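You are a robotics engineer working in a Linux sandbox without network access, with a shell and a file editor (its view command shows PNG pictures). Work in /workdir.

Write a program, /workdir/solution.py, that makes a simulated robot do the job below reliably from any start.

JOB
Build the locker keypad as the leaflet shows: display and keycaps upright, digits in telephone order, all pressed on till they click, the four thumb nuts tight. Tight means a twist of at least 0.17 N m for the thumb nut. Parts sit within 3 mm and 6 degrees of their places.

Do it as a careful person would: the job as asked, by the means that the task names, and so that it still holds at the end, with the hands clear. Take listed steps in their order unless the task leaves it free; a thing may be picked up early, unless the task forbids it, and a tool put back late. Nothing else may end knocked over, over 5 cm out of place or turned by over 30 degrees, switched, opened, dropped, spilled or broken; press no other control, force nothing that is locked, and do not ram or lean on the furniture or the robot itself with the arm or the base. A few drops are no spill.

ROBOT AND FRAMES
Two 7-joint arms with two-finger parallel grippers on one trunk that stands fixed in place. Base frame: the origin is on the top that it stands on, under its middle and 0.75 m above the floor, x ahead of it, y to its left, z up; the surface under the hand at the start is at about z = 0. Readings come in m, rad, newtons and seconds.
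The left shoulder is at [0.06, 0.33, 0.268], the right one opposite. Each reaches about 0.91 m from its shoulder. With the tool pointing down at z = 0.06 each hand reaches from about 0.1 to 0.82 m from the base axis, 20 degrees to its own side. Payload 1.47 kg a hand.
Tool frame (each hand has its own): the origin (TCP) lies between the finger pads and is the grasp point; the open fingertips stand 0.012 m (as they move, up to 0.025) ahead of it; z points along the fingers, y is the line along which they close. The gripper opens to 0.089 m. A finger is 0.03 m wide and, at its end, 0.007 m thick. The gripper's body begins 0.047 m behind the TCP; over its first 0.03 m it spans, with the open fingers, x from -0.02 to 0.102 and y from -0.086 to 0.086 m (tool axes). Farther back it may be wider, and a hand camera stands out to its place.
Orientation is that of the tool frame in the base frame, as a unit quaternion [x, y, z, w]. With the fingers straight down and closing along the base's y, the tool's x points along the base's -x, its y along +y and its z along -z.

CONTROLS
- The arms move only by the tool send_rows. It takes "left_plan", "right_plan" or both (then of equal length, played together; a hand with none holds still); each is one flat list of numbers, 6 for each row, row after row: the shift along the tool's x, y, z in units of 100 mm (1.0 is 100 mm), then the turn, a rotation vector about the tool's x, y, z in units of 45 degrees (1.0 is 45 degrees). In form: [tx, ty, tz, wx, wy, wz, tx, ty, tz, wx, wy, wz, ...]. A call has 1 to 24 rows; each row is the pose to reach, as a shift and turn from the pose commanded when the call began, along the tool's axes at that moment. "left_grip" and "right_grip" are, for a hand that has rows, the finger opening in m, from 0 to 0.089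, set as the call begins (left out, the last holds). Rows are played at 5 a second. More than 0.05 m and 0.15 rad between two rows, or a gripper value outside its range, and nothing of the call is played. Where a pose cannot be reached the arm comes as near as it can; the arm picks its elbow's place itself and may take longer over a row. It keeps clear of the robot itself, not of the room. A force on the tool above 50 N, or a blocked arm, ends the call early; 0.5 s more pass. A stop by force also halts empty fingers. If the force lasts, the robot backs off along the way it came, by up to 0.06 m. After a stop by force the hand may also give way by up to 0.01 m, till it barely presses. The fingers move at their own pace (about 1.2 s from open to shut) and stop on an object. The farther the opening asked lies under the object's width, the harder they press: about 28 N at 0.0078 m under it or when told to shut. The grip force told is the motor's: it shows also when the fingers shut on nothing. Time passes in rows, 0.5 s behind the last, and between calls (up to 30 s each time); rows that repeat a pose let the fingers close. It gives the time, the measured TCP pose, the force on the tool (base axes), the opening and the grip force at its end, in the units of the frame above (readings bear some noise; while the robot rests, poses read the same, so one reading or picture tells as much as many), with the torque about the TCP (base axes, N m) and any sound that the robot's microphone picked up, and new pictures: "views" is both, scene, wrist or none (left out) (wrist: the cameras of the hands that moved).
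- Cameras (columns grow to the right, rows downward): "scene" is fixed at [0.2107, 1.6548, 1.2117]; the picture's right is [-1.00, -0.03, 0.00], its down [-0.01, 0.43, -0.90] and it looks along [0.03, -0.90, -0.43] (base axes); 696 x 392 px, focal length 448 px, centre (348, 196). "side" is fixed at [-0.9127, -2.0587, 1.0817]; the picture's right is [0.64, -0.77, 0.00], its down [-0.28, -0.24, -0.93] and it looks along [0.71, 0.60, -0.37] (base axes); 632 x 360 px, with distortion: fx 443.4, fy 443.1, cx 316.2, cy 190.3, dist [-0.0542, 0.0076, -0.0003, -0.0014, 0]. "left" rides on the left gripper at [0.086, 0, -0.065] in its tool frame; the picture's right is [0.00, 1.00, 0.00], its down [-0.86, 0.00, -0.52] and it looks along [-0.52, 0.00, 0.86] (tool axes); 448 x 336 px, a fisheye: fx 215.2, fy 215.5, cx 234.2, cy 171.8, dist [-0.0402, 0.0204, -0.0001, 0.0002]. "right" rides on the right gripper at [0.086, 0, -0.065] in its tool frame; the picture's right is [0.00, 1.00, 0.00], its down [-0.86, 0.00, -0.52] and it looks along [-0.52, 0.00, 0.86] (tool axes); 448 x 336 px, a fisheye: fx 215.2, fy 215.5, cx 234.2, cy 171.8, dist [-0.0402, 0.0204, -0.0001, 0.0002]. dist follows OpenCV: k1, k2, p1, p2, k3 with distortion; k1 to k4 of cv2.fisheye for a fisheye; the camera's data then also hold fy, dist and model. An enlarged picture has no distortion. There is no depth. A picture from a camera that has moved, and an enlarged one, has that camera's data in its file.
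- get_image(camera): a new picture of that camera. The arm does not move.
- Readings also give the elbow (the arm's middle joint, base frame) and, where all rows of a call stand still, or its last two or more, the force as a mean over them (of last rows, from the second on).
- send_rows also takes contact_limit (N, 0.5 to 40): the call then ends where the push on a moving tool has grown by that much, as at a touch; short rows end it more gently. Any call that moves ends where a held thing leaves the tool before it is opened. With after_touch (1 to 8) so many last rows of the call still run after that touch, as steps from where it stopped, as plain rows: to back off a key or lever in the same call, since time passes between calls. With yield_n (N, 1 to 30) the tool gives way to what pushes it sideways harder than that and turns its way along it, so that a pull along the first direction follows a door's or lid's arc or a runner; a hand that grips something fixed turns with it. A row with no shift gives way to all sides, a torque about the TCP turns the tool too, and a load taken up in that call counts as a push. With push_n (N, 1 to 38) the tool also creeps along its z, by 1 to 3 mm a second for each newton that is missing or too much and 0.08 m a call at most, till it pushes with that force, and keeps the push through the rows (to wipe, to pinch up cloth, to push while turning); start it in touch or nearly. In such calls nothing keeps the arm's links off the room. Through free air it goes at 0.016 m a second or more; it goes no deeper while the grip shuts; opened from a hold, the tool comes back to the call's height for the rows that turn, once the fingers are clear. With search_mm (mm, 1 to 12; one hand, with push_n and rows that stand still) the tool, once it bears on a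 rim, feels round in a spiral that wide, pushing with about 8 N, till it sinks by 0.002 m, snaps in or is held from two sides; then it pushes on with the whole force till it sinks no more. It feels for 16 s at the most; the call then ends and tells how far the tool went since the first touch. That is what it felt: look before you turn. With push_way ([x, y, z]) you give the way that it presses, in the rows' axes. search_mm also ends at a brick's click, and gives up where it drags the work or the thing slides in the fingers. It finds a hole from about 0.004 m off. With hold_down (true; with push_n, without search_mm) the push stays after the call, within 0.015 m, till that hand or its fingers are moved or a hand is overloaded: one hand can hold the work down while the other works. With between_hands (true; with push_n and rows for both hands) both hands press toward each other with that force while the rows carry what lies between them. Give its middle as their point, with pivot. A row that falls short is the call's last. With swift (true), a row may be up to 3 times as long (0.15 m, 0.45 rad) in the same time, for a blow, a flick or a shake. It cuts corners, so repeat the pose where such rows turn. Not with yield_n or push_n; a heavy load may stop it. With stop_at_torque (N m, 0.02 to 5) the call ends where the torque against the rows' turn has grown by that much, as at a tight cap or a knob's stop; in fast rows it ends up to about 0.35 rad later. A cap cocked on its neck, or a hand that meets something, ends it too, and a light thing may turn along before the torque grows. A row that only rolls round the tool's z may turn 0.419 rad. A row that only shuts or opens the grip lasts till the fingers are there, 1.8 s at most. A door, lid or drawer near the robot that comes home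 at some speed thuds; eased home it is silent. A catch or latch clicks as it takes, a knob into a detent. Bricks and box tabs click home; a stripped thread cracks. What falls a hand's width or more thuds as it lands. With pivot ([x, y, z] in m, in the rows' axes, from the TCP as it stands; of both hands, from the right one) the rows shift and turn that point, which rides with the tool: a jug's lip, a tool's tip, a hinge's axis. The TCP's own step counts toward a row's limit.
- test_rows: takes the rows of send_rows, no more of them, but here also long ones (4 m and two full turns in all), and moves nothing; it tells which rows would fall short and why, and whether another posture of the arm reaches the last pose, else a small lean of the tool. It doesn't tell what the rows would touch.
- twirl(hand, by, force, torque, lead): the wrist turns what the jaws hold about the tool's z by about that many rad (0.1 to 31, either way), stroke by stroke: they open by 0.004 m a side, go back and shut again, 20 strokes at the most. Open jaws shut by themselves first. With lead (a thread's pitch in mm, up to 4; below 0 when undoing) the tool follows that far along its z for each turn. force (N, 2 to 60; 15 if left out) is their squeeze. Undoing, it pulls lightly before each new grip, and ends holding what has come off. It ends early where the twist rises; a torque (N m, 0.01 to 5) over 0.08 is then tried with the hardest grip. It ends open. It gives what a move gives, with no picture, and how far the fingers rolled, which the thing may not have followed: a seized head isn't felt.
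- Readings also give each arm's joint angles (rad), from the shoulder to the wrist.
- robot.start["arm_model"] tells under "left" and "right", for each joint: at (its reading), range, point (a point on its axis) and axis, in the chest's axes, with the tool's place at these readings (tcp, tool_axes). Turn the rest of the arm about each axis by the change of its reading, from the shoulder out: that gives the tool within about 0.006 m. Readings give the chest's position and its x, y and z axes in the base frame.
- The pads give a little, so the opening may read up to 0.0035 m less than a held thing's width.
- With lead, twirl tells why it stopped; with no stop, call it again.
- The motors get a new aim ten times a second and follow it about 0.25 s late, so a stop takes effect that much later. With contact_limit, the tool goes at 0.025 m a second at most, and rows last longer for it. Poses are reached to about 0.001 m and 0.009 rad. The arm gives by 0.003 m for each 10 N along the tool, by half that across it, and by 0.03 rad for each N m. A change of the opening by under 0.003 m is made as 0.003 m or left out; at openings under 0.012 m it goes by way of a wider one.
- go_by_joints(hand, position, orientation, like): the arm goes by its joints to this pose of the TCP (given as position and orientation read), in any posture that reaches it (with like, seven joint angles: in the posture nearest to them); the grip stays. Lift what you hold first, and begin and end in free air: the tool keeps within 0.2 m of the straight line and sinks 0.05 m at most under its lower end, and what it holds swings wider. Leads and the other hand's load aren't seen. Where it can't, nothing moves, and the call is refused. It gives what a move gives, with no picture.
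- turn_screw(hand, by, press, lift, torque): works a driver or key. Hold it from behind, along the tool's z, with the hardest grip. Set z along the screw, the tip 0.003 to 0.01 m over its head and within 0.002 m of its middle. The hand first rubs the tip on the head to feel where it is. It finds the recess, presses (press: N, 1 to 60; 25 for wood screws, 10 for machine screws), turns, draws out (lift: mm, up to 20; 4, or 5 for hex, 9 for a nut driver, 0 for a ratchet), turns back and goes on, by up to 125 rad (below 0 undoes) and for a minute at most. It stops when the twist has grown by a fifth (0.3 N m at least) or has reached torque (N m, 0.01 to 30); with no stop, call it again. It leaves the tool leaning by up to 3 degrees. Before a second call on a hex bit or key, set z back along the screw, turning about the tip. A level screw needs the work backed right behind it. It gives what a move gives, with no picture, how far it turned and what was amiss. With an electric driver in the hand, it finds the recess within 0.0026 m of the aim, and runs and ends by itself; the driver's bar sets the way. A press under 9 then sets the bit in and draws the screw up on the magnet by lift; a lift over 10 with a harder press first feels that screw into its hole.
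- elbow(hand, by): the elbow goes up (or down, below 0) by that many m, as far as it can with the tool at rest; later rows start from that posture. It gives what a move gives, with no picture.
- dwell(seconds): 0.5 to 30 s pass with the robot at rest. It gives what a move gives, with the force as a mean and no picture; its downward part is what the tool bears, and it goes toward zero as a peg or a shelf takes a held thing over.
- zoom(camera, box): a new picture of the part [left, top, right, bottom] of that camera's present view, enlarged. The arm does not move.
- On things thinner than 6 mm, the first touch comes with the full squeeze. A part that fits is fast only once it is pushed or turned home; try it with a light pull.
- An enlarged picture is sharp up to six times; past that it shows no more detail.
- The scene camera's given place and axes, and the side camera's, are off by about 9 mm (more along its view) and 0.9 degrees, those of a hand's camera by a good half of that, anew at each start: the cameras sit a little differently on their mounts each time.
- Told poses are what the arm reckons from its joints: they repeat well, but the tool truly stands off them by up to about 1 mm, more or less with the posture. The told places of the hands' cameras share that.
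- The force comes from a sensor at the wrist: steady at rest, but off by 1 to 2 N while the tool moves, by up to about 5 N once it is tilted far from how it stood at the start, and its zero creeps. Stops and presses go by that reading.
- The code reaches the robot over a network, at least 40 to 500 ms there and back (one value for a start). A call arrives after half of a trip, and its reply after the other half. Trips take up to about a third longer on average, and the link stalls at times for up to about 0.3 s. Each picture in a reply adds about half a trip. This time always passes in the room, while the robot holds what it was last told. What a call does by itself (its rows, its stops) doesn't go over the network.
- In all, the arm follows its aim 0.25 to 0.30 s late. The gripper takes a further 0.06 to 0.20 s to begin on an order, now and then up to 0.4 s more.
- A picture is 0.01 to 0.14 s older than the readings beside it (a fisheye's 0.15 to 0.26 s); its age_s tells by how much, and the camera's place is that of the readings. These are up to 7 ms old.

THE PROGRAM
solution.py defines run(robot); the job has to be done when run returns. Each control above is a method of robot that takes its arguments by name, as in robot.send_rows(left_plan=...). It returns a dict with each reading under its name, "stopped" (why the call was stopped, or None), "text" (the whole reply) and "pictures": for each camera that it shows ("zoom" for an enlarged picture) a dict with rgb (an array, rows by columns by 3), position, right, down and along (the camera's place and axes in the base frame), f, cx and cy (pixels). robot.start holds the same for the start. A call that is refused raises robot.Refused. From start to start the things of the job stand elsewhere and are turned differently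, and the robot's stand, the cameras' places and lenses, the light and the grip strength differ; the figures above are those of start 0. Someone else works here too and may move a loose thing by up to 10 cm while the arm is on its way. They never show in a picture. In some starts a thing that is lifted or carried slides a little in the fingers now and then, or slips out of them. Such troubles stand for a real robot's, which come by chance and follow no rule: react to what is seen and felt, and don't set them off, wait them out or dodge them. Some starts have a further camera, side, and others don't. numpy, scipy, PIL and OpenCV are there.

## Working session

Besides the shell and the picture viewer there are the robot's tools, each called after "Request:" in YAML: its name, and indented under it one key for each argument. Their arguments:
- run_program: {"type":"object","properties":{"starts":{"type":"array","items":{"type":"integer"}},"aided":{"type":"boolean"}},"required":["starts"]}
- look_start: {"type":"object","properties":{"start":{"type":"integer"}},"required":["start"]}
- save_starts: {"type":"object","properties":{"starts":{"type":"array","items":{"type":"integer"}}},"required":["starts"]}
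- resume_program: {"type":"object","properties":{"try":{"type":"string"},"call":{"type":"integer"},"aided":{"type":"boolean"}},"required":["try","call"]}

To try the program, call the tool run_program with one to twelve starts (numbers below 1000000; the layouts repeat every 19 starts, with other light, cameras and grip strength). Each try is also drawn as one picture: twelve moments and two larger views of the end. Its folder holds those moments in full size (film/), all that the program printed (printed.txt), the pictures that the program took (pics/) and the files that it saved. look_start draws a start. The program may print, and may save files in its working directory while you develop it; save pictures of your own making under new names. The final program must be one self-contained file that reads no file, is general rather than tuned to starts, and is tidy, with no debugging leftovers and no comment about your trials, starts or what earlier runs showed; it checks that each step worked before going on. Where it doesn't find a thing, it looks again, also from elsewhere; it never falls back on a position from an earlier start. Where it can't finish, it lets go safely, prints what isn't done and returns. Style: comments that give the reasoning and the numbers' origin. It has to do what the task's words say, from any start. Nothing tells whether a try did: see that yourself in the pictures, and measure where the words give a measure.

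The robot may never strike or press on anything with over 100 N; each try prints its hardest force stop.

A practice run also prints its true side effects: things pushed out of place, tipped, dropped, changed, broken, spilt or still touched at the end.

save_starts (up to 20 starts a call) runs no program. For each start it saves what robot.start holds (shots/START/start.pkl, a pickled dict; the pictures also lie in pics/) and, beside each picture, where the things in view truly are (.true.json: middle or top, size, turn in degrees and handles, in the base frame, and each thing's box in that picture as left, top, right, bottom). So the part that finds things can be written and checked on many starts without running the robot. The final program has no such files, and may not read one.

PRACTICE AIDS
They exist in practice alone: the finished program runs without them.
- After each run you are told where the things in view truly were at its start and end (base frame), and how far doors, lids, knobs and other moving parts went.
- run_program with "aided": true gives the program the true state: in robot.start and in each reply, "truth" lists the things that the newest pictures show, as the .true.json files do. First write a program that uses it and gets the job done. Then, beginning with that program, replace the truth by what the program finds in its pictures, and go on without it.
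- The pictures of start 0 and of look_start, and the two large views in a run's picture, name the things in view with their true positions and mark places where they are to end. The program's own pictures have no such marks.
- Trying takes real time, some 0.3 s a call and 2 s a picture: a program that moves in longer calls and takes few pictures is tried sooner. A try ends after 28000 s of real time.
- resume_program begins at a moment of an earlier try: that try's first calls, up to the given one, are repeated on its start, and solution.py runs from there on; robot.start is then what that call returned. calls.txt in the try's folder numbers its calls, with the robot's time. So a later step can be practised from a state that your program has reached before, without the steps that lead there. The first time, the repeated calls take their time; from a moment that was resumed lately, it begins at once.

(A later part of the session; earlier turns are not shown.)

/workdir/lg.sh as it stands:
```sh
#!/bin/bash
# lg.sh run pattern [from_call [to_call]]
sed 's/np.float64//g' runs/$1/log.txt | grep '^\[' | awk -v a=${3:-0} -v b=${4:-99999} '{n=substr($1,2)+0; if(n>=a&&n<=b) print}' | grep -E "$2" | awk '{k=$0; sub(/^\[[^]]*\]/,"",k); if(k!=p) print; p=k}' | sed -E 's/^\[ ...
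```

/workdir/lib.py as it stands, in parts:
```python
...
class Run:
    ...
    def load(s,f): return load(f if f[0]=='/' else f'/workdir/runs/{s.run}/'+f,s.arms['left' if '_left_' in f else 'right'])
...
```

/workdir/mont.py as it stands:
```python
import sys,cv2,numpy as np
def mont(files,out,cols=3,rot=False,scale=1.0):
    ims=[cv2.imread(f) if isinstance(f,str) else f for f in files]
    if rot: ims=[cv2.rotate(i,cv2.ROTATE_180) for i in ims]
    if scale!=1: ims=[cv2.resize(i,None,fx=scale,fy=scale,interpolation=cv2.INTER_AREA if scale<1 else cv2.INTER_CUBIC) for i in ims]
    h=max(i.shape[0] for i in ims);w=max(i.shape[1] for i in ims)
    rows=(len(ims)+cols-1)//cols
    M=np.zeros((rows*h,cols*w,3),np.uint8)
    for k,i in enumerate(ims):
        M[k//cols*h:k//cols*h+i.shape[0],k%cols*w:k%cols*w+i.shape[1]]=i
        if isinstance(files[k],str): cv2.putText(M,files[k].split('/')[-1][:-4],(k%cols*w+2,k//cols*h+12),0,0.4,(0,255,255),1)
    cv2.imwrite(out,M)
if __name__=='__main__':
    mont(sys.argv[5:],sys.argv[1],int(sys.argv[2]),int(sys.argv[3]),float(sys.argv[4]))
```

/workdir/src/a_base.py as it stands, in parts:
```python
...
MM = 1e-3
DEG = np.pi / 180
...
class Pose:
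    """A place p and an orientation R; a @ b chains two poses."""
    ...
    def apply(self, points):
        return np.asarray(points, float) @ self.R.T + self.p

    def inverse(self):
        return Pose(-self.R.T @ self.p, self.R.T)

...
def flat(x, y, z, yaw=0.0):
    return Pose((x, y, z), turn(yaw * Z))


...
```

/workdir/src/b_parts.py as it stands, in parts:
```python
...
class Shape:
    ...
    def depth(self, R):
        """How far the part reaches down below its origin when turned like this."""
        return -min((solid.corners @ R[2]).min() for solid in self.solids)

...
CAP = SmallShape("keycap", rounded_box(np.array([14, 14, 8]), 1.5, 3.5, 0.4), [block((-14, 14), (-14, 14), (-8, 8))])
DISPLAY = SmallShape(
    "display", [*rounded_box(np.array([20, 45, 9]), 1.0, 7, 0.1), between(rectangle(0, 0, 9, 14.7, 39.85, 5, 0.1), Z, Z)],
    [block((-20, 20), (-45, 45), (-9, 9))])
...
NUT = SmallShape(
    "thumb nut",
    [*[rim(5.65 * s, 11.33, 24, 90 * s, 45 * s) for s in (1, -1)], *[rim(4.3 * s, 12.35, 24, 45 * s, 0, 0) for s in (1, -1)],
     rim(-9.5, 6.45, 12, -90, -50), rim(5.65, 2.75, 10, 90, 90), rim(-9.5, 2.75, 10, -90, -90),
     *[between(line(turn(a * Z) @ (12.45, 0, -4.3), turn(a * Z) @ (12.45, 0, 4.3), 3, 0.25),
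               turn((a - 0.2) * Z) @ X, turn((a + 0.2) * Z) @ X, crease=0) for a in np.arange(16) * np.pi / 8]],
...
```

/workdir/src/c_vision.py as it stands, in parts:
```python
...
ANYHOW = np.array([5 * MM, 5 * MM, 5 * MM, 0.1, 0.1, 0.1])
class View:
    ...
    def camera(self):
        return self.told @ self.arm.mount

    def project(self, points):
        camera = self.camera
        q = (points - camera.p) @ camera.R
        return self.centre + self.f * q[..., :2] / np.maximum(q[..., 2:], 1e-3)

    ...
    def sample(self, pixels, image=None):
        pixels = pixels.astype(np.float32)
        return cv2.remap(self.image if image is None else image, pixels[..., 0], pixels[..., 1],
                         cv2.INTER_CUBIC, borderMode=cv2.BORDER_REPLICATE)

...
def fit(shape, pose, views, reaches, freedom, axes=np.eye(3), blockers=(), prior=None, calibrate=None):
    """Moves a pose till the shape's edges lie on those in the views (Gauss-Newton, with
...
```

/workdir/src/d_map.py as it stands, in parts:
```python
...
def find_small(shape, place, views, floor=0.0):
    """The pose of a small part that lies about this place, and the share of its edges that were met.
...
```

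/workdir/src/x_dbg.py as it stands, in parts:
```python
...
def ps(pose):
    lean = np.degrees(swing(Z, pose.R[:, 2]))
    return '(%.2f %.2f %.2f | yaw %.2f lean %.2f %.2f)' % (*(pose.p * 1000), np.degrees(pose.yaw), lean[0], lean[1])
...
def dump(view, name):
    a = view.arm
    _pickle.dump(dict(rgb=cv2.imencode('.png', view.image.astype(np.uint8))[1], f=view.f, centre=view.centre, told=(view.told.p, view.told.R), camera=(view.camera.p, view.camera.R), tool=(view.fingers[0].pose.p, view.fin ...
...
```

View /workdir/m.png

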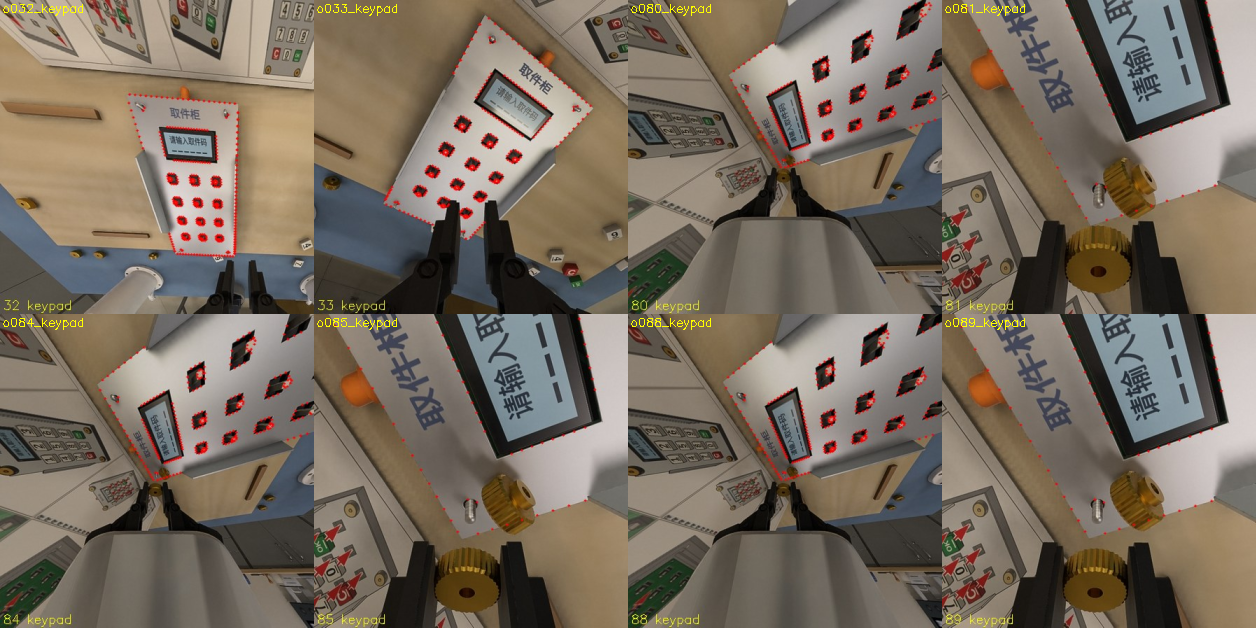

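```bash
cd /workdir && for r in 037_* ; do :; done; grep -H -E 'DROP|rummage' runs/03[78]_*/log.txt | sed -E 's/runs.//; s/.log.txt//; s/ [0-9]+ [0-9]+\]/]/' | cut -c1-125 | awk '{k=$1; sub(/:.*/,"",k); c[k]++; if (c[k]<=9) print}' | head -90
```

```text
037_start57:[179] DROP p (348.77 57.65 90.44 | yaw 172.83 lean 0.01 -0.36)
037_start57:[251] DROP n (427.05 -45.30 100.16 | yaw 68.96 lean -0.20 -0.15)
037_start57:[553] DROP c (437.78 53.44 100.18 | yaw 171.82 lean -0.00 0.11)
037_start60:[184] DROP n (430.68 148.08 99.36 | yaw 147.00 lean 0.06 -0.01)
037_start60:[507] DROP c (437.11 91.91 100.18 | yaw 0.79 lean 0.30 -0.24)
037_start62:[78] DROP b (362.52 4.49 76.57 | yaw -0.17 lean 0.31 -0.05)
037_start62:[203] DROP n (282.30 143.32 99.26 | yaw -152.68 lean 0.05 0.10)
037_start62:[507] DROP c (354.56 115.83 101.75 | yaw -0.25 lean 0.32 0.17)
037_start63:[170] DROP d (435.39 -141.07 85.01 | yaw -0.11 lean -0.20 -0.14)
037_start63:[205] rummage (303.14 -0.77 72.96 | yaw -90.46 lean 24.98 1.16) 0.5817246326860147
037_start63:[211] rummage (433.00 -130.08 43.06 | yaw -178.65 lean -14.43 -13.27) 0.6594876022274461
037_start63:[219] rummage (433.00 -130.08 43.06 | yaw -178.65 lean -14.43 -13.27) 0.6594876022274461
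037_start63:[225] rummage (433.00 -130.08 43.06 | yaw -178.65 lean -14.43 -13.27) 0.6594876022274461
037_start63:[265] rummage (303.21 -0.12 71.80 | yaw 89.61 lean 15.07 1.91) 0.6332219127718924
037_start63:[271] rummage (432.67 -130.02 42.52 | yaw -179.19 lean -14.47 -12.78) 0.6713078281052061
037_start63:[279] rummage (432.67 -130.02 42.52 | yaw -179.19 lean -14.47 -12.78) 0.6713078281052061
037_start63:[285] rummage (432.67 -130.02 42.52 | yaw -179.19 lean -14.47 -12.78) 0.6713078281052061
037_start64:[112] DROP D (285.78 267.79 84.55 | yaw -0.16 lean 0.04 -0.24)
037_start64:[150] rummage None 0.55
037_start64:[156] rummage None 0.55
037_start64:[164] rummage (279.16 271.09 30.98 | yaw 32.68 lean 0.04 -0.10) 0.8111378209821039
037_start64:[170] rummage (279.16 271.09 30.98 | yaw 32.68 lean 0.04 -0.10) 0.8111378209821039
037_start64:[267] DROP n (463.17 28.98 99.14 | yaw -158.15 lean 0.01 -0.25)
037_start64:[558] DROP c (436.34 -88.92 99.84 | yaw 0.49 lean -0.14 -0.40)
037_start65:[79] DROP b (355.70 113.87 75.77 | yaw -175.81 lean 0.09 -0.01)
037_start65:[425] DROP c (443.77 245.99 101.42 | yaw -175.76 lean 0.45 -0.25)
037_start66:[134] DROP p (364.39 175.96 91.41 | yaw 0.10 lean -0.25 0.09)
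037_start66:[580] DROP c (357.60 89.26 100.66 | yaw -0.47 lean 0.04 0.22)
037_start67:[145] DROP D (382.10 177.84 85.60 | yaw 0.31 lean -0.08 -0.19)
037_start67:[182] rummage (340.28 45.66 74.22 | yaw -89.62 lean 23.48 -0.08) 0.5735973498963797
037_start67:[188] rummage (340.28 45.66 74.22 | yaw -89.62 lean 23.48 -0.08) 0.5735973498963797
037_start67:[196] rummage (340.28 45.66 74.22 | yaw -89.62 lean 23.48 -0.08) 0.5735973498963797
037_start67:[202] rummage (381.59 178.47 31.47 | yaw 0.96 lean -0.05 -0.64) 0.6979230213386344
037_start67:[313] DROP n (361.90 -48.09 101.49 | yaw 42.52 lean -0.38 -0.34)
037_start67:[554] DROP c (413.14 -63.61 101.30 | yaw 1.63 lean 0.06 0.28)
037_start68:[138] DROP p (363.25 157.13 89.88 | yaw -0.30 lean 0.47 -0.18)
037_start70:[78] DROP b (362.06 -66.57 77.22 | yaw -0.10 lean 0.45 -0.44)
037_start70:[212] DROP n (378.54 5.34 100.10 | yaw 162.01 lean -0.13 0.17)
037_start70:[457] DROP c (354.85 19.39 103.73 | yaw 0.22 lean 0.08 0.12)
037_start74:[110] DROP d (463.95 130.10 84.62 | yaw -0.07 lean -0.14 -0.00)
037_start74:[148] rummage (360.82 146.42 46.46 | yaw 89.56 lean -53.63 -0.39) 0.5763224503807634
037_start74:[154] rummage (403.68 145.58 46.04 | yaw 88.90 lean -51.02 -0.19) 0.5812943536114977
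037_start74:[160] rummage (403.68 145.58 46.04 | yaw 88.90 lean -51.02 -0.19) 0.5812943536114977
037_start74:[166] rummage (389.94 390.11 47.32 | yaw 103.72 lean -56.32 0.10) 0.7069380543940585
037_start74:[203] rummage (358.59 146.14 47.04 | yaw 89.27 lean -53.54 -0.42) 0.5578962422349532
037_start74:[209] rummage (398.96 145.29 46.04 | yaw 89.72 lean -50.89 -0.10) 0.5759741612100099
037_start74:[215] rummage (236.33 227.14 48.14 | yaw -13.24 lean 0.13 -56.07) 0.6266011194743988
037_start74:[221] rummage (236.33 227.14 48.14 | yaw -13.24 lean 0.13 -56.07) 0.6266011194743988
037_start75:[203] DROP n (295.22 185.17 100.39 | yaw -145.59 lean 0.09 -0.27)
037_start75:[487] DROP c (464.01 229.31 100.34 | yaw 0.03 lean 0.11 -0.17)
038_start76:[1220] rummage (385.96 30.42 49.11 | yaw -8.23 lean -1.36 -3.43) 0.7430368270383862
038_start76:[1226] rummage (385.96 30.42 49.11 | yaw -8.23 lean -1.36 -3.43) 0.7430368270383862
038_start81:[170] DROP n (472.23 122.66 99.78 | yaw 126.90 lean -0.02 0.33)
038_start81:[203] rummage (204.15 1.70 26.42 | yaw 0.09 lean -0.38 83.21) 0.7440873693628257
038_start81:[209] rummage (204.15 1.70 26.42 | yaw 0.09 lean -0.38 83.21) 0.7440873693628257
038_start81:[244] rummage (204.22 -1.86 26.21 | yaw 0.35 lean -0.79 83.31) 0.7812754221290281
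038_start81:[250] rummage (204.22 -1.86 26.21 | yaw 0.35 lean -0.79 83.31) 0.7812754221290281
038_start81:[381] rummage (201.75 -0.41 50.22 | yaw -0.40 lean -0.05 83.35) 0.7549255335519366
038_start81:[387] rummage (201.75 -0.41 50.22 | yaw -0.40 lean -0.05 83.35) 0.7549255335519366
038_start81:[469] rummage (205.18 -0.80 18.51 | yaw -0.12 lean -0.30 83.50) 0.7234454127735314
038_start81:[475] rummage (205.18 -0.80 18.51 | yaw -0.12 lean -0.30 83.50) 0.7234454127735314
038_start86:[192] DROP n (452.94 -31.85 99.72 | yaw 142.10 lean -0.14 0.21)
038_start86:[228] rummage (206.07 56.79 40.27 | yaw -0.02 lean -0.08 98.79) 0.6187671762282392
038_start86:[234] rummage (206.07 56.79 40.27 | yaw -0.02 lean -0.08 98.79) 0.6187671762282392
038_start86:[273] rummage (205.10 58.54 38.79 | yaw 0.17 lean -0.20 99.19) 0.6325198035418486
038_start86:[279] rummage (205.10 58.54 38.79 | yaw 0.17 lean -0.20 99.19) 0.6325198035418486
038_start86:[614] rummage (256.81 61.24 73.32 | yaw 89.12 lean -91.52 -0.46) 0.5533879427358814
038_start86:[620] rummage (256.81 61.24 73.32 | yaw 89.12 lean -91.52 -0.46) 0.5533879427358814
038_start86:[662] rummage (291.51 55.64 18.07 | yaw -92.69 lean 87.77 -5.00) 0.5883640806919886
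038_start86:[668] rummage (291.51 55.64 18.07 | yaw -92.69 lean 87.77 -5.00) 0.5883640806919886
038_start89:[215] DROP n (402.05 -2.37 99.85 | yaw 142.34 lean -0.18 -0.10)
038_start89:[252] rummage (236.55 62.34 73.75 | yaw 89.98 lean -95.13 -0.63) 0.6134457727856377
038_start89:[258] rummage (236.55 62.34 73.75 | yaw 89.98 lean -95.13 -0.63) 0.6134457727856377
038_start89:[300] rummage (237.88 62.30 76.46 | yaw 90.69 lean -95.42 -0.71) 0.616294436796942
038_start89:[306] rummage (394.71 -0.68 50.13 | yaw 6.70 lean -0.73 0.39) 0.6279029457398206
038_start89:[352] rummage (218.73 52.93 46.63 | yaw 166.85 lean 0.34 -68.62) 0.6135920186721665
038_start89:[358] rummage (218.73 52.93 46.63 | yaw 166.85 lean 0.34 -68.62) 0.6135920186721665
038_start89:[400] rummage (218.38 53.01 46.10 | yaw 168.09 lean 0.32 -68.34) 0.6031859611209311
038_start89:[406] rummage (397.90 -2.22 50.42 | yaw 2.08 lean -1.61 0.78) 0.6100198450276557
038_start94:[139] DROP p (365.69 283.55 92.03 | yaw 0.37 lean -0.36 0.09)
038_start94:[633] DROP c (361.36 138.55 100.74 | yaw -0.08 lean -0.18 0.06)
038_start94:[665] rummage (223.40 107.01 47.20 | yaw 84.80 lean -7.41 53.39) 0.6290356953844932
038_start94:[671] rummage (223.40 107.01 47.20 | yaw 84.80 lean -7.41 53.39) 0.6290356953844932
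038_start94:[708] rummage (217.30 108.01 48.33 | yaw -5.73 lean -0.84 87.60) 0.6507020012513964
038_start94:[714] rummage (217.30 108.01 48.33 | yaw -5.73 lean -0.84 87.60) 0.6507020012513964
038_start94:[919] rummage (216.08 104.39 45.95 | yaw -169.26 lean 6.75 -92.29) 0.6104027593078519
038_start94:[925] rummage (216.08 104.39 45.95 | yaw -169.26 lean 6.75 -92.29) 0.6104027593078519
038_start94:[982] rummage (222.50 104.12 47.65 | yaw 85.07 lean -6.69 53.88) 0.616675783705154
```

```bash
cd /workdir && cat > t46.py <<'E'
from lib import *
import re
def cands(run, first, shape):
    r=f'runs/{run}/'
    fs=sorted(glob.glob(r+'v*_search.pkl'))
    out=[]
    for a,b in list(zip(fs[::2],fs[1::2]))[first[0]:first[1]]:
        views=[load(a),load(b)]
        n=int(re.findall(r'v(\d+)_',a)[0])
        # keypad pose: last survey overlay before
        k=max(int(re.findall(r'v(\d+)_',f)[0]) for f in glob.glob(r+'v*_survey.pkl') if int(re.findall(r'v(\d+)_',f)[0])<n)
        _,p,R=pickle.load(open(r+'p%03d.pkl'%k,'rb')); H=Pose(p,R)
        best=None
        for half in (-0.075,0.075):
            m=flat(*H.apply(half*X)[:2],0.04,H.yaw); e=sum(np.linalg.norm(v.project(m.p)-len(v.image)/2) for v in views)
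            if best is None or e<best[0]: best=e,m
        middle=best[1]
        if best[0]>120: continue
        res=[]
        for x,y,floor in itertools.product(*[np.linspace(-0.068,0.068,9)]*2,(0.02,0.044)):
            pose,share=find_small(shape,middle.apply((x,y,0)),views,floor)
            res.append((share,pose.p,pose.R))
        out.append((a,b,(H.p,H.R),res))
    return out
jobs={'038_start81n':('038_start81',(0,4),NUT),'038_start86':('038_start86',(0,4),NUT),'038_start89':('038_start89',(0,4),NUT),'038_start94':('038_start94',(0,4),CAP),'037_start74':('037_start74',(0,2),DISPLAY),'037_start63':('037_start63',(0,2),DISPLAY)}
for k in sys.argv[1:]:
    pickle.dump(cands(*jobs[k]),open(f'v/rum_{k}.pkl','wb'))
E
(time python3 t46.py 038_start81n 038_start86 037_start74 &  python3 t46.py 038_start89 038_start94 037_start63; wait) 2>&1 | tail -5
cat > t47.py <<'E'
from lib import *
for f in sorted(glob.glob('v/rum_*.pkl')):
    shape=CAP if '94' in f else DISPLAY if '037' in f else NUT
    print(f)
    for a,b,H,res in pickle.load(open(f,'rb')):
        H=Pose(*H); views=[load(a),load(b)]
        res.sort(key=lambda r:-r[0]); seen=[]
        for s,p,R in res:
            if s<0.5 or len(seen)>=3: break
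            if any(np.linalg.norm(p-q)<0.012 for q in seen): continue
            seen.append(p); pose=Pose(p,R)
            pts=p+np.array([(x,y,0) for x in(-6,0,6) for y in (-6,0,6)])*MM
            t=np.array([np.median(v.sample(v.project(pts)[None],v.tints)[0],0) for v in views]).mean(0)
            print('  ',a[-22:-18],round(s,2),(H.inverse().apply(p)*1000).round(),'tilt',round(pose.tilt/DEG),'low',round((p[2]-shape.depth(R))*1000),'tint',t.round(2),'fit',round(fit(shape,pose,views,(3,2),ANYHOW*.5)[1],2))
E
python3 t47.py
```

```text
real	1m51.132s
user	1m49.632s
sys	0m0.144s
v/rum_037_start63.pkl
   /v05 0.58 [-58.  69.  61.] tilt 25 low 55 tint [0.01 0.27 4.48] fit 0.77
   /v05 0.57 [-43.  69.  61.] tilt 25 low 53 tint [-0.03  0.39  4.51] fit 0.82
   /v05 0.56 [-25.  69.  59.] tilt 15 low 57 tint [0.03 0.24 4.51] fit 0.85
v/rum_037_start74.pkl
   4/v0 0.58 [-1. 67. 34.] tilt 54 low 24 tint [-0.03  0.04  4.22] fit 0.55
   4/v0 0.56 [-107.   67.   34.] tilt 53 low 22 tint [-0.04  0.05  4.28] fit 0.42
   4/v0 0.56 [-23.  67.  34.] tilt 53 low 24 tint [-0.03  0.04  4.27] fit 0.58
v/rum_038_start81n.pkl
   1/v0 0.74 [-153.  -76.   14.] tilt 83 low 14 tint [0.23 0.03 5.04] fit 0.6
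   1/v0 0.61 [-146.  -68.   52.] tilt 96 low 51 tint [0.08 0.01 5.25] fit 0.71
   1/v0 0.59 [-144.  -51.   33.] tilt 96 low 33 tint [0.09 0.01 5.22] fit 0.45
   1/v0 0.78 [-153.  -80.   14.] tilt 83 low 14 tint [0.23 0.03 5.06] fit 0.93
   1/v0 0.56 [-147.  -47.   55.] tilt 96 low 54 tint [0.1  0.01 5.17] fit 0.33
   1/v0 0.5 [-152.  -52.    2.] tilt 84 low 2 tint [0.14 0.01 4.98] fit 0.59
v/rum_038_start86.pkl
   /v05 0.62 [-155.   77.   28.] tilt 99 low 28 tint [-0.13  0.02  4.79] fit 0.5
   /v05 0.61 [-133.   79.   57.] tilt 92 low 57 tint [-0.12  0.02  5.03] fit 0.82
   /v05 0.56 [-126.   79.   32.] tilt 92 low 32 tint [0.04 0.02 5.31] fit 0.58
   /v06 0.63 [-156.   79.   27.] tilt 99 low 27 tint [-0.13  0.02  4.69] fit 0.79
   /v06 0.58 [-131.   80.   67.] tilt 92 low 67 tint [-0.13  0.02  4.94] fit 0.77
   /v06 0.58 [-137.   79.   32.] tilt 92 low 32 tint [0.04 0.02 5.23] fit 0.75
v/rum_038_start89.pkl
   /v06 0.61 [-124.   82.   62.] tilt 95 low 62 tint [-0.01  0.02  5.23] fit 0.72
   /v06 0.61 [-136.   79.   31.] tilt 95 low 31 tint [-0.01  0.02  5.25] fit 0.5
   /v06 0.58 [-2. 74.  5.] tilt 83 low 5 tint [0.04 0.02 4.75] fit 0.47
   /v07 0.62 [-122.   82.   64.] tilt 95 low 65 tint [-0.01  0.02  5.2 ] fit 0.77
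   /v07 0.61 [-136.   79.   30.] tilt 95 low 30 tint [-0.01  0.02  5.21] fit 0.53
   /v07 0.59 [-147.   71.   20.] tilt 68 low 19 tint [-0.02  0.02  5.19] fit 0.72
v/rum_038_start94.pkl
   4/v1 0.71 [ -5. -44.  38.] tilt 5 low 40 tint [0.08 0.03 5.29] fit 0.93
   4/v1 0.64 [-49.  -0.  37.] tilt 2 low 40 tint [0.09 0.02 5.34] fit 0.88
   4/v1 0.63 [-136.  -69.   35.] tilt 54 low 29 tint [0.46 0.2  5.31] fit 0.86
   4/v1 0.74 [ -4. -44.  38.] tilt 4 low 40 tint [0.08 0.03 5.22] fit 0.92
   4/v1 0.65 [-142.  -68.   36.] tilt 88 low 33 tint [0.42 0.17 5.24] fit 0.83
   4/v1 0.62 [-49.  -0.  37.] tilt 2 low 40 tint [0.09 0.02 5.29] fit 0.92
```

```bash
cd /workdir && python3 mont.py m.png 4 0 0.7 $(for r in 038_start81 038_start86 038_start89 038_start94; do ls runs/$r/o*search.jpg | head -4; done)
```

```text
(no output)
```

View /workdir/m.png

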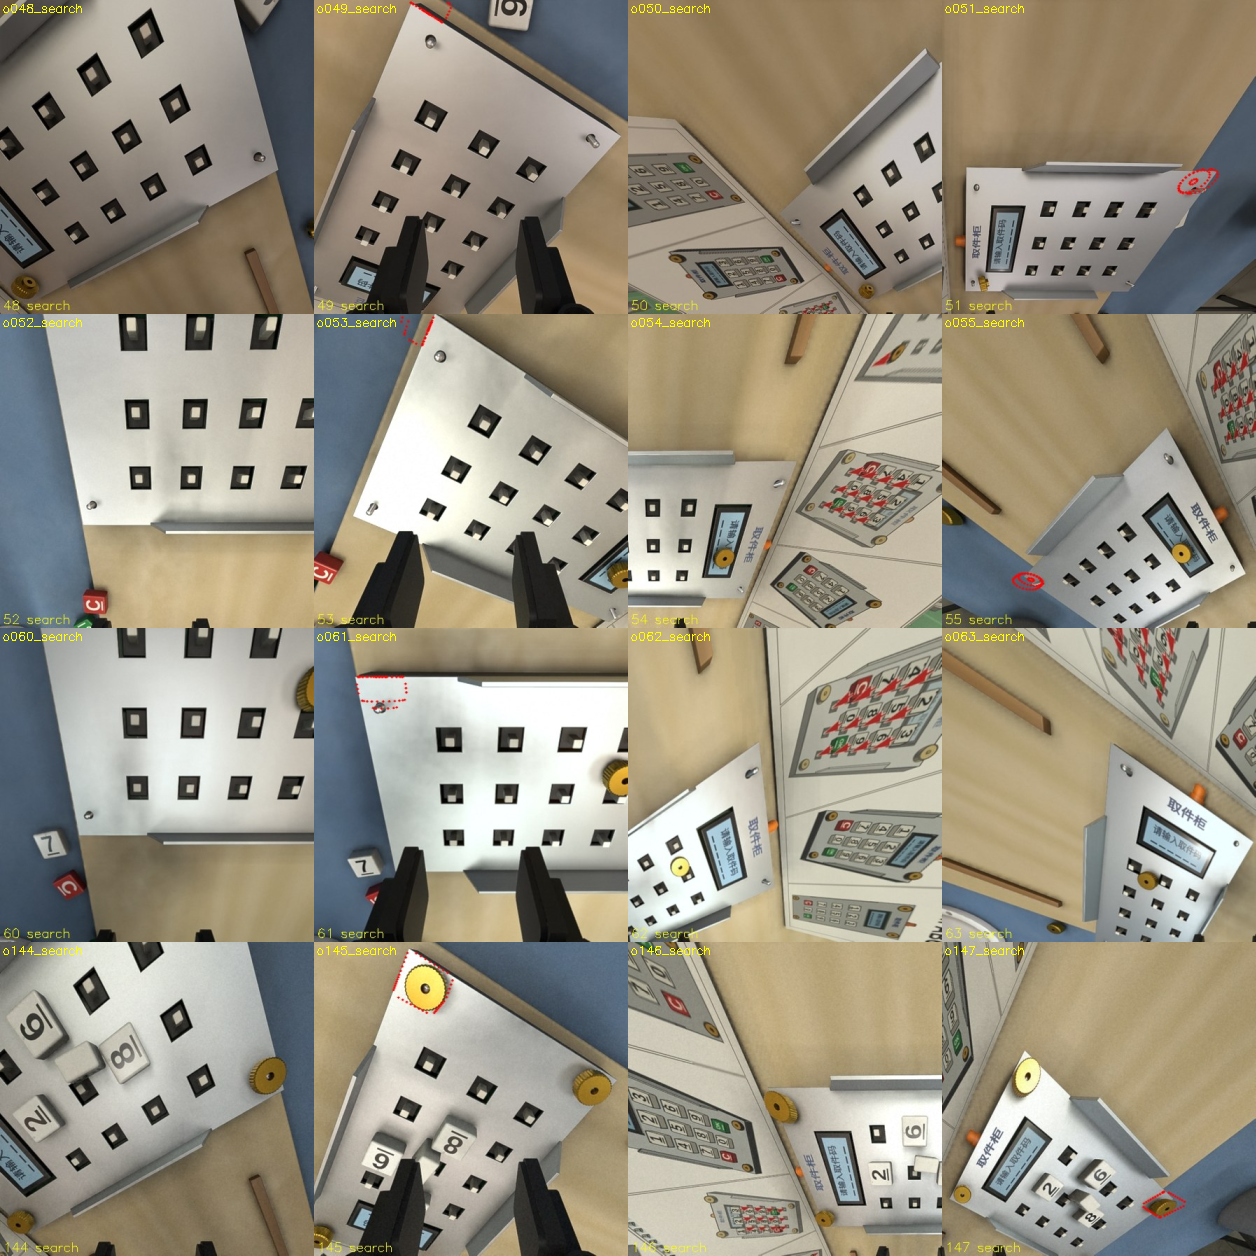

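```bash
cd /workdir && cat > t48.py <<'E'
from lib import *
for f in sorted(glob.glob('runs/038_start86/v*_search.pkl'))[:4]:
    v=load(f); print(f[-22:],v.f,v.centre,v.image.shape,(v.camera.p*1000).round(),v.camera.R[:,2].round(2),ps(v.tool))
E
python3 t48.py; sed -n 220,236p runs/038_start86/calls.txt; grep -E '^\[2(2|3)[0-9] ' runs/038_start86/log.txt | cut -c1-200
```

```text
/v052_right_search.pkl 315.9 [232.2 387.8] (448, 448, 3) [292. -45. 253.] [-0.01 -0.51 -0.86] (285.80 -128.80 193.10 | yaw 126.87 lean 56.84 -170.52)
/v053_right_search.pkl 381.4 [237.2 254.2] (448, 448, 3) [241.  70. 230.] [ 0.25 -0.45 -0.86] (278.20 -4.70 169.30 | yaw 90.00 lean -46.69 173.67)
/v054_right_search.pkl 189.5 [ 41.  405.6] (448, 448, 3) [364.  13. 237.] [-0.01 -0.51 -0.86] (358.90 -69.90 177.10 | yaw -90.00 lean 179.84 0.25)
/v055_right_search.pkl 191.7 [410.4 410.4] (448, 448, 3) [525. -33. 238.] [-0.26 -0.44 -0.86] (479.00 -102.10 177.70 | yaw 126.87 lean -10.62 179.43)
220 310.1 s zoom
221 323.9 s test_rows
222 326.1 s send_rows
223 326.3 s test_rows
224 329.4 s send_rows
225 329.4 s zoom
226 329.6 s test_rows
227 331.6 s send_rows
228 331.7 s zoom
229 351.0 s test_rows
230 353.0 s send_rows
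231 353.1 s zoom
232 353.4 s test_rows
233 355.4 s send_rows
234 355.4 s zoom
235 373.1 s test_rows
236 376.4 s send_rows
[220 310 626] find big keypad (361.25 -19.21 11.59 | yaw 0.12 lean -0.00 -0.00) 0.79
[228 332 683] rummage (206.07 56.79 40.27 | yaw -0.02 lean -0.08 98.79) 0.6187671762282392
[234 355 727] rummage (206.07 56.79 40.27 | yaw -0.02 lean -0.08 98.79) 0.6187671762282392
[234 355 727] survey (200.91 -20.05 12.00 | yaw 0.07 lean 0.02 0.00) [('k', [199.0, -212.0]), ('k', [304.0, -482.0]), ('k', [355.0, -486.0]), ('k', [181.0, -262.0]), ('k', [516.0, -392.0]), ('k', [405
[234 355 727] ===== thumb nut left (206.07 56.79 40.27 | yaw -0.02 lean -0.08 98.79)
```

```bash
cd /workdir && W=170 ./lg.sh 038_start94 'TROUBLE|HEARD|AGAIN|DOUBT|DROP|=====|big \(|seated' 100 1500 | head -70; echo;  W=170 ./lg.sh 038_start89 'TROUBLE|HEARD|AGAIN|DOUBT|DROP' ; for s in 82 83 85 87 93 79; do echo $s; W=170 ./lg.sh 038_start$s 'TROUBLE|HEARD|AGAIN|DOUBT|DROP' 0 800; done
```

```text
[123] ===== front plate left (369.60 415.85 22.74 | yaw 0.10 lean -0.11 0.05)
[129] big (369.62 415.79 22.53 | yaw 0.12 lean -0.04 0.05) 0.99
[139] DROP p (365.69 283.55 92.03 | yaw 0.37 lean -0.36 0.09)
[142] TROUBLE dropped on purpose 
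[164] ===== front plate left (366.93 285.68 44.45 | yaw 0.40 lean -14.39 0.16)
[170] big (366.83 285.95 44.67 | yaw 0.42 lean -14.56 0.14) 0.93
[194] seated (0.00 0.08 29.05 | yaw -0.01 lean 0.14 0.09) 0.97
[194] ===== thumb nut left (233.81 583.07 16.00 | yaw 0.45 lean 0.00 0.00)
[256] ===== thumb nut left (187.88 484.89 16.00 | yaw 4.99 lean 0.00 0.00)
[267] TROUBLE a finger met something on its way to the thumb nut 
[290] ===== thumb nut left (188.45 398.80 16.00 | yaw 8.58 lean 0.00 0.00)
[370] ===== thumb nut left (164.94 614.11 16.00 | yaw -44.52 lean 0.00 0.00)
[421] ===== thumb nut left (188.06 485.76 16.00 | yaw 2.38 lean 0.00 0.00)
[460] TROUBLE the thumb nut is not rightly in the fingers 
[483] ===== thumb nut right (229.03 -32.79 16.00 | yaw 3.51 lean 0.00 0.00)
[533] ===== keycap right (350.85 -179.96 16.00 | yaw 40.58 lean 0.00 0.00)
[562] ===== keycap right (344.29 -125.46 18.95 | yaw 58.57 lean 0.72 -0.07)
[588] ===== keycap right (336.63 -257.87 16.00 | yaw -152.30 lean 0.00 0.00)
[613] ===== keycap right (406.54 -188.60 18.88 | yaw 63.22 lean 0.06 -0.90)
[633] DROP c (361.36 138.55 100.74 | yaw -0.08 lean -0.18 0.06)
[635] TROUBLE dropped on purpose 
[671] ===== keycap left (223.40 107.01 47.20 | yaw 84.80 lean -7.41 53.39)
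[680] TROUBLE the keycap is not where it was 
[714] ===== keycap right (437.85 -135.38 16.00 | yaw 13.76 lean 0.00 0.00)
[743] ===== keycap right (463.58 -287.23 16.00 | yaw -108.34 lean 0.00 0.00)
[788] ===== keycap right (251.60 -173.45 16.00 | yaw -61.52 lean 0.00 0.00)
[839] ===== keycap right (229.65 -255.90 16.00 | yaw 37.54 lean 0.00 0.00)
[864] ===== keycap right (518.86 -195.05 16.00 | yaw -15.66 lean 0.00 0.00)
[886] TROUBLE the right arm fell short of its aim 
[925] ===== keycap left (267.59 8.84 16.00 | yaw 158.85 lean 0.00 0.00)
[946] TROUBLE the left arm was stopped in row 3 (left hand): the force on the tool passed its limit at 52 N (the readings are from after the stop); the commanded pose is 
[988] ===== keycap left (309.10 6.45 16.00 | yaw -94.13 lean 0.00 0.00)
[1009] TROUBLE the left arm was stopped in row 3 (left hand): the force on the tool passed its limit at 52 N (the readings are from after the stop); the commanded pose is
[1052] ===== keycap left (342.15 154.19 54.72 | yaw -93.70 lean 89.30 -7.15)
[1098] TROUBLE the keypad is not where it was 
[1129] ===== keycap right (247.77 -53.91 16.00 | yaw 160.22 lean 0.00 0.00)
[1150] TROUBLE the keypad is not where it was 
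[1176] ===== keycap right (370.79 -73.69 16.00 | yaw 62.60 lean 0.00 0.00)
[1197] TROUBLE the keypad is not where it was 
[1224] ===== keycap right (183.43 -177.72 16.00 | yaw 13.82 lean 0.00 0.00)
[1247] TROUBLE the keypad is not where it was 

[78] TROUBLE the circuit board is not rightly in the fingers 
[215] DROP n (402.05 -2.37 99.85 | yaw 142.34 lean -0.18 -0.10)
[217] TROUBLE dropped on purpose 
[270] TROUBLE the thumb nut is not where it was 
[319] TROUBLE the right arm was stopped in row 7 (right hand): the held thing left the tool; the commanded pose is now the measured one 
[370] TROUBLE the thumb nut is not where it was 
[740] DROP c (261.93 12.65 99.54 | yaw -0.00 lean -0.24 0.01)
[742] TROUBLE dropped on purpose 
[1186] TROUBLE the keypad is not where it was 
[1502] TROUBLE the keycap could not be gripped so that it fits 
82
83
[354] DOUBT
85
[315] TROUBLE the left arm has no way to grip the thumb nut 
[781] TROUBLE the keycap is not where it was 
87
93
[327] TROUBLE the thumb nut is not where it was 
79
[71] TROUBLE the circuit board is not where it was 
```

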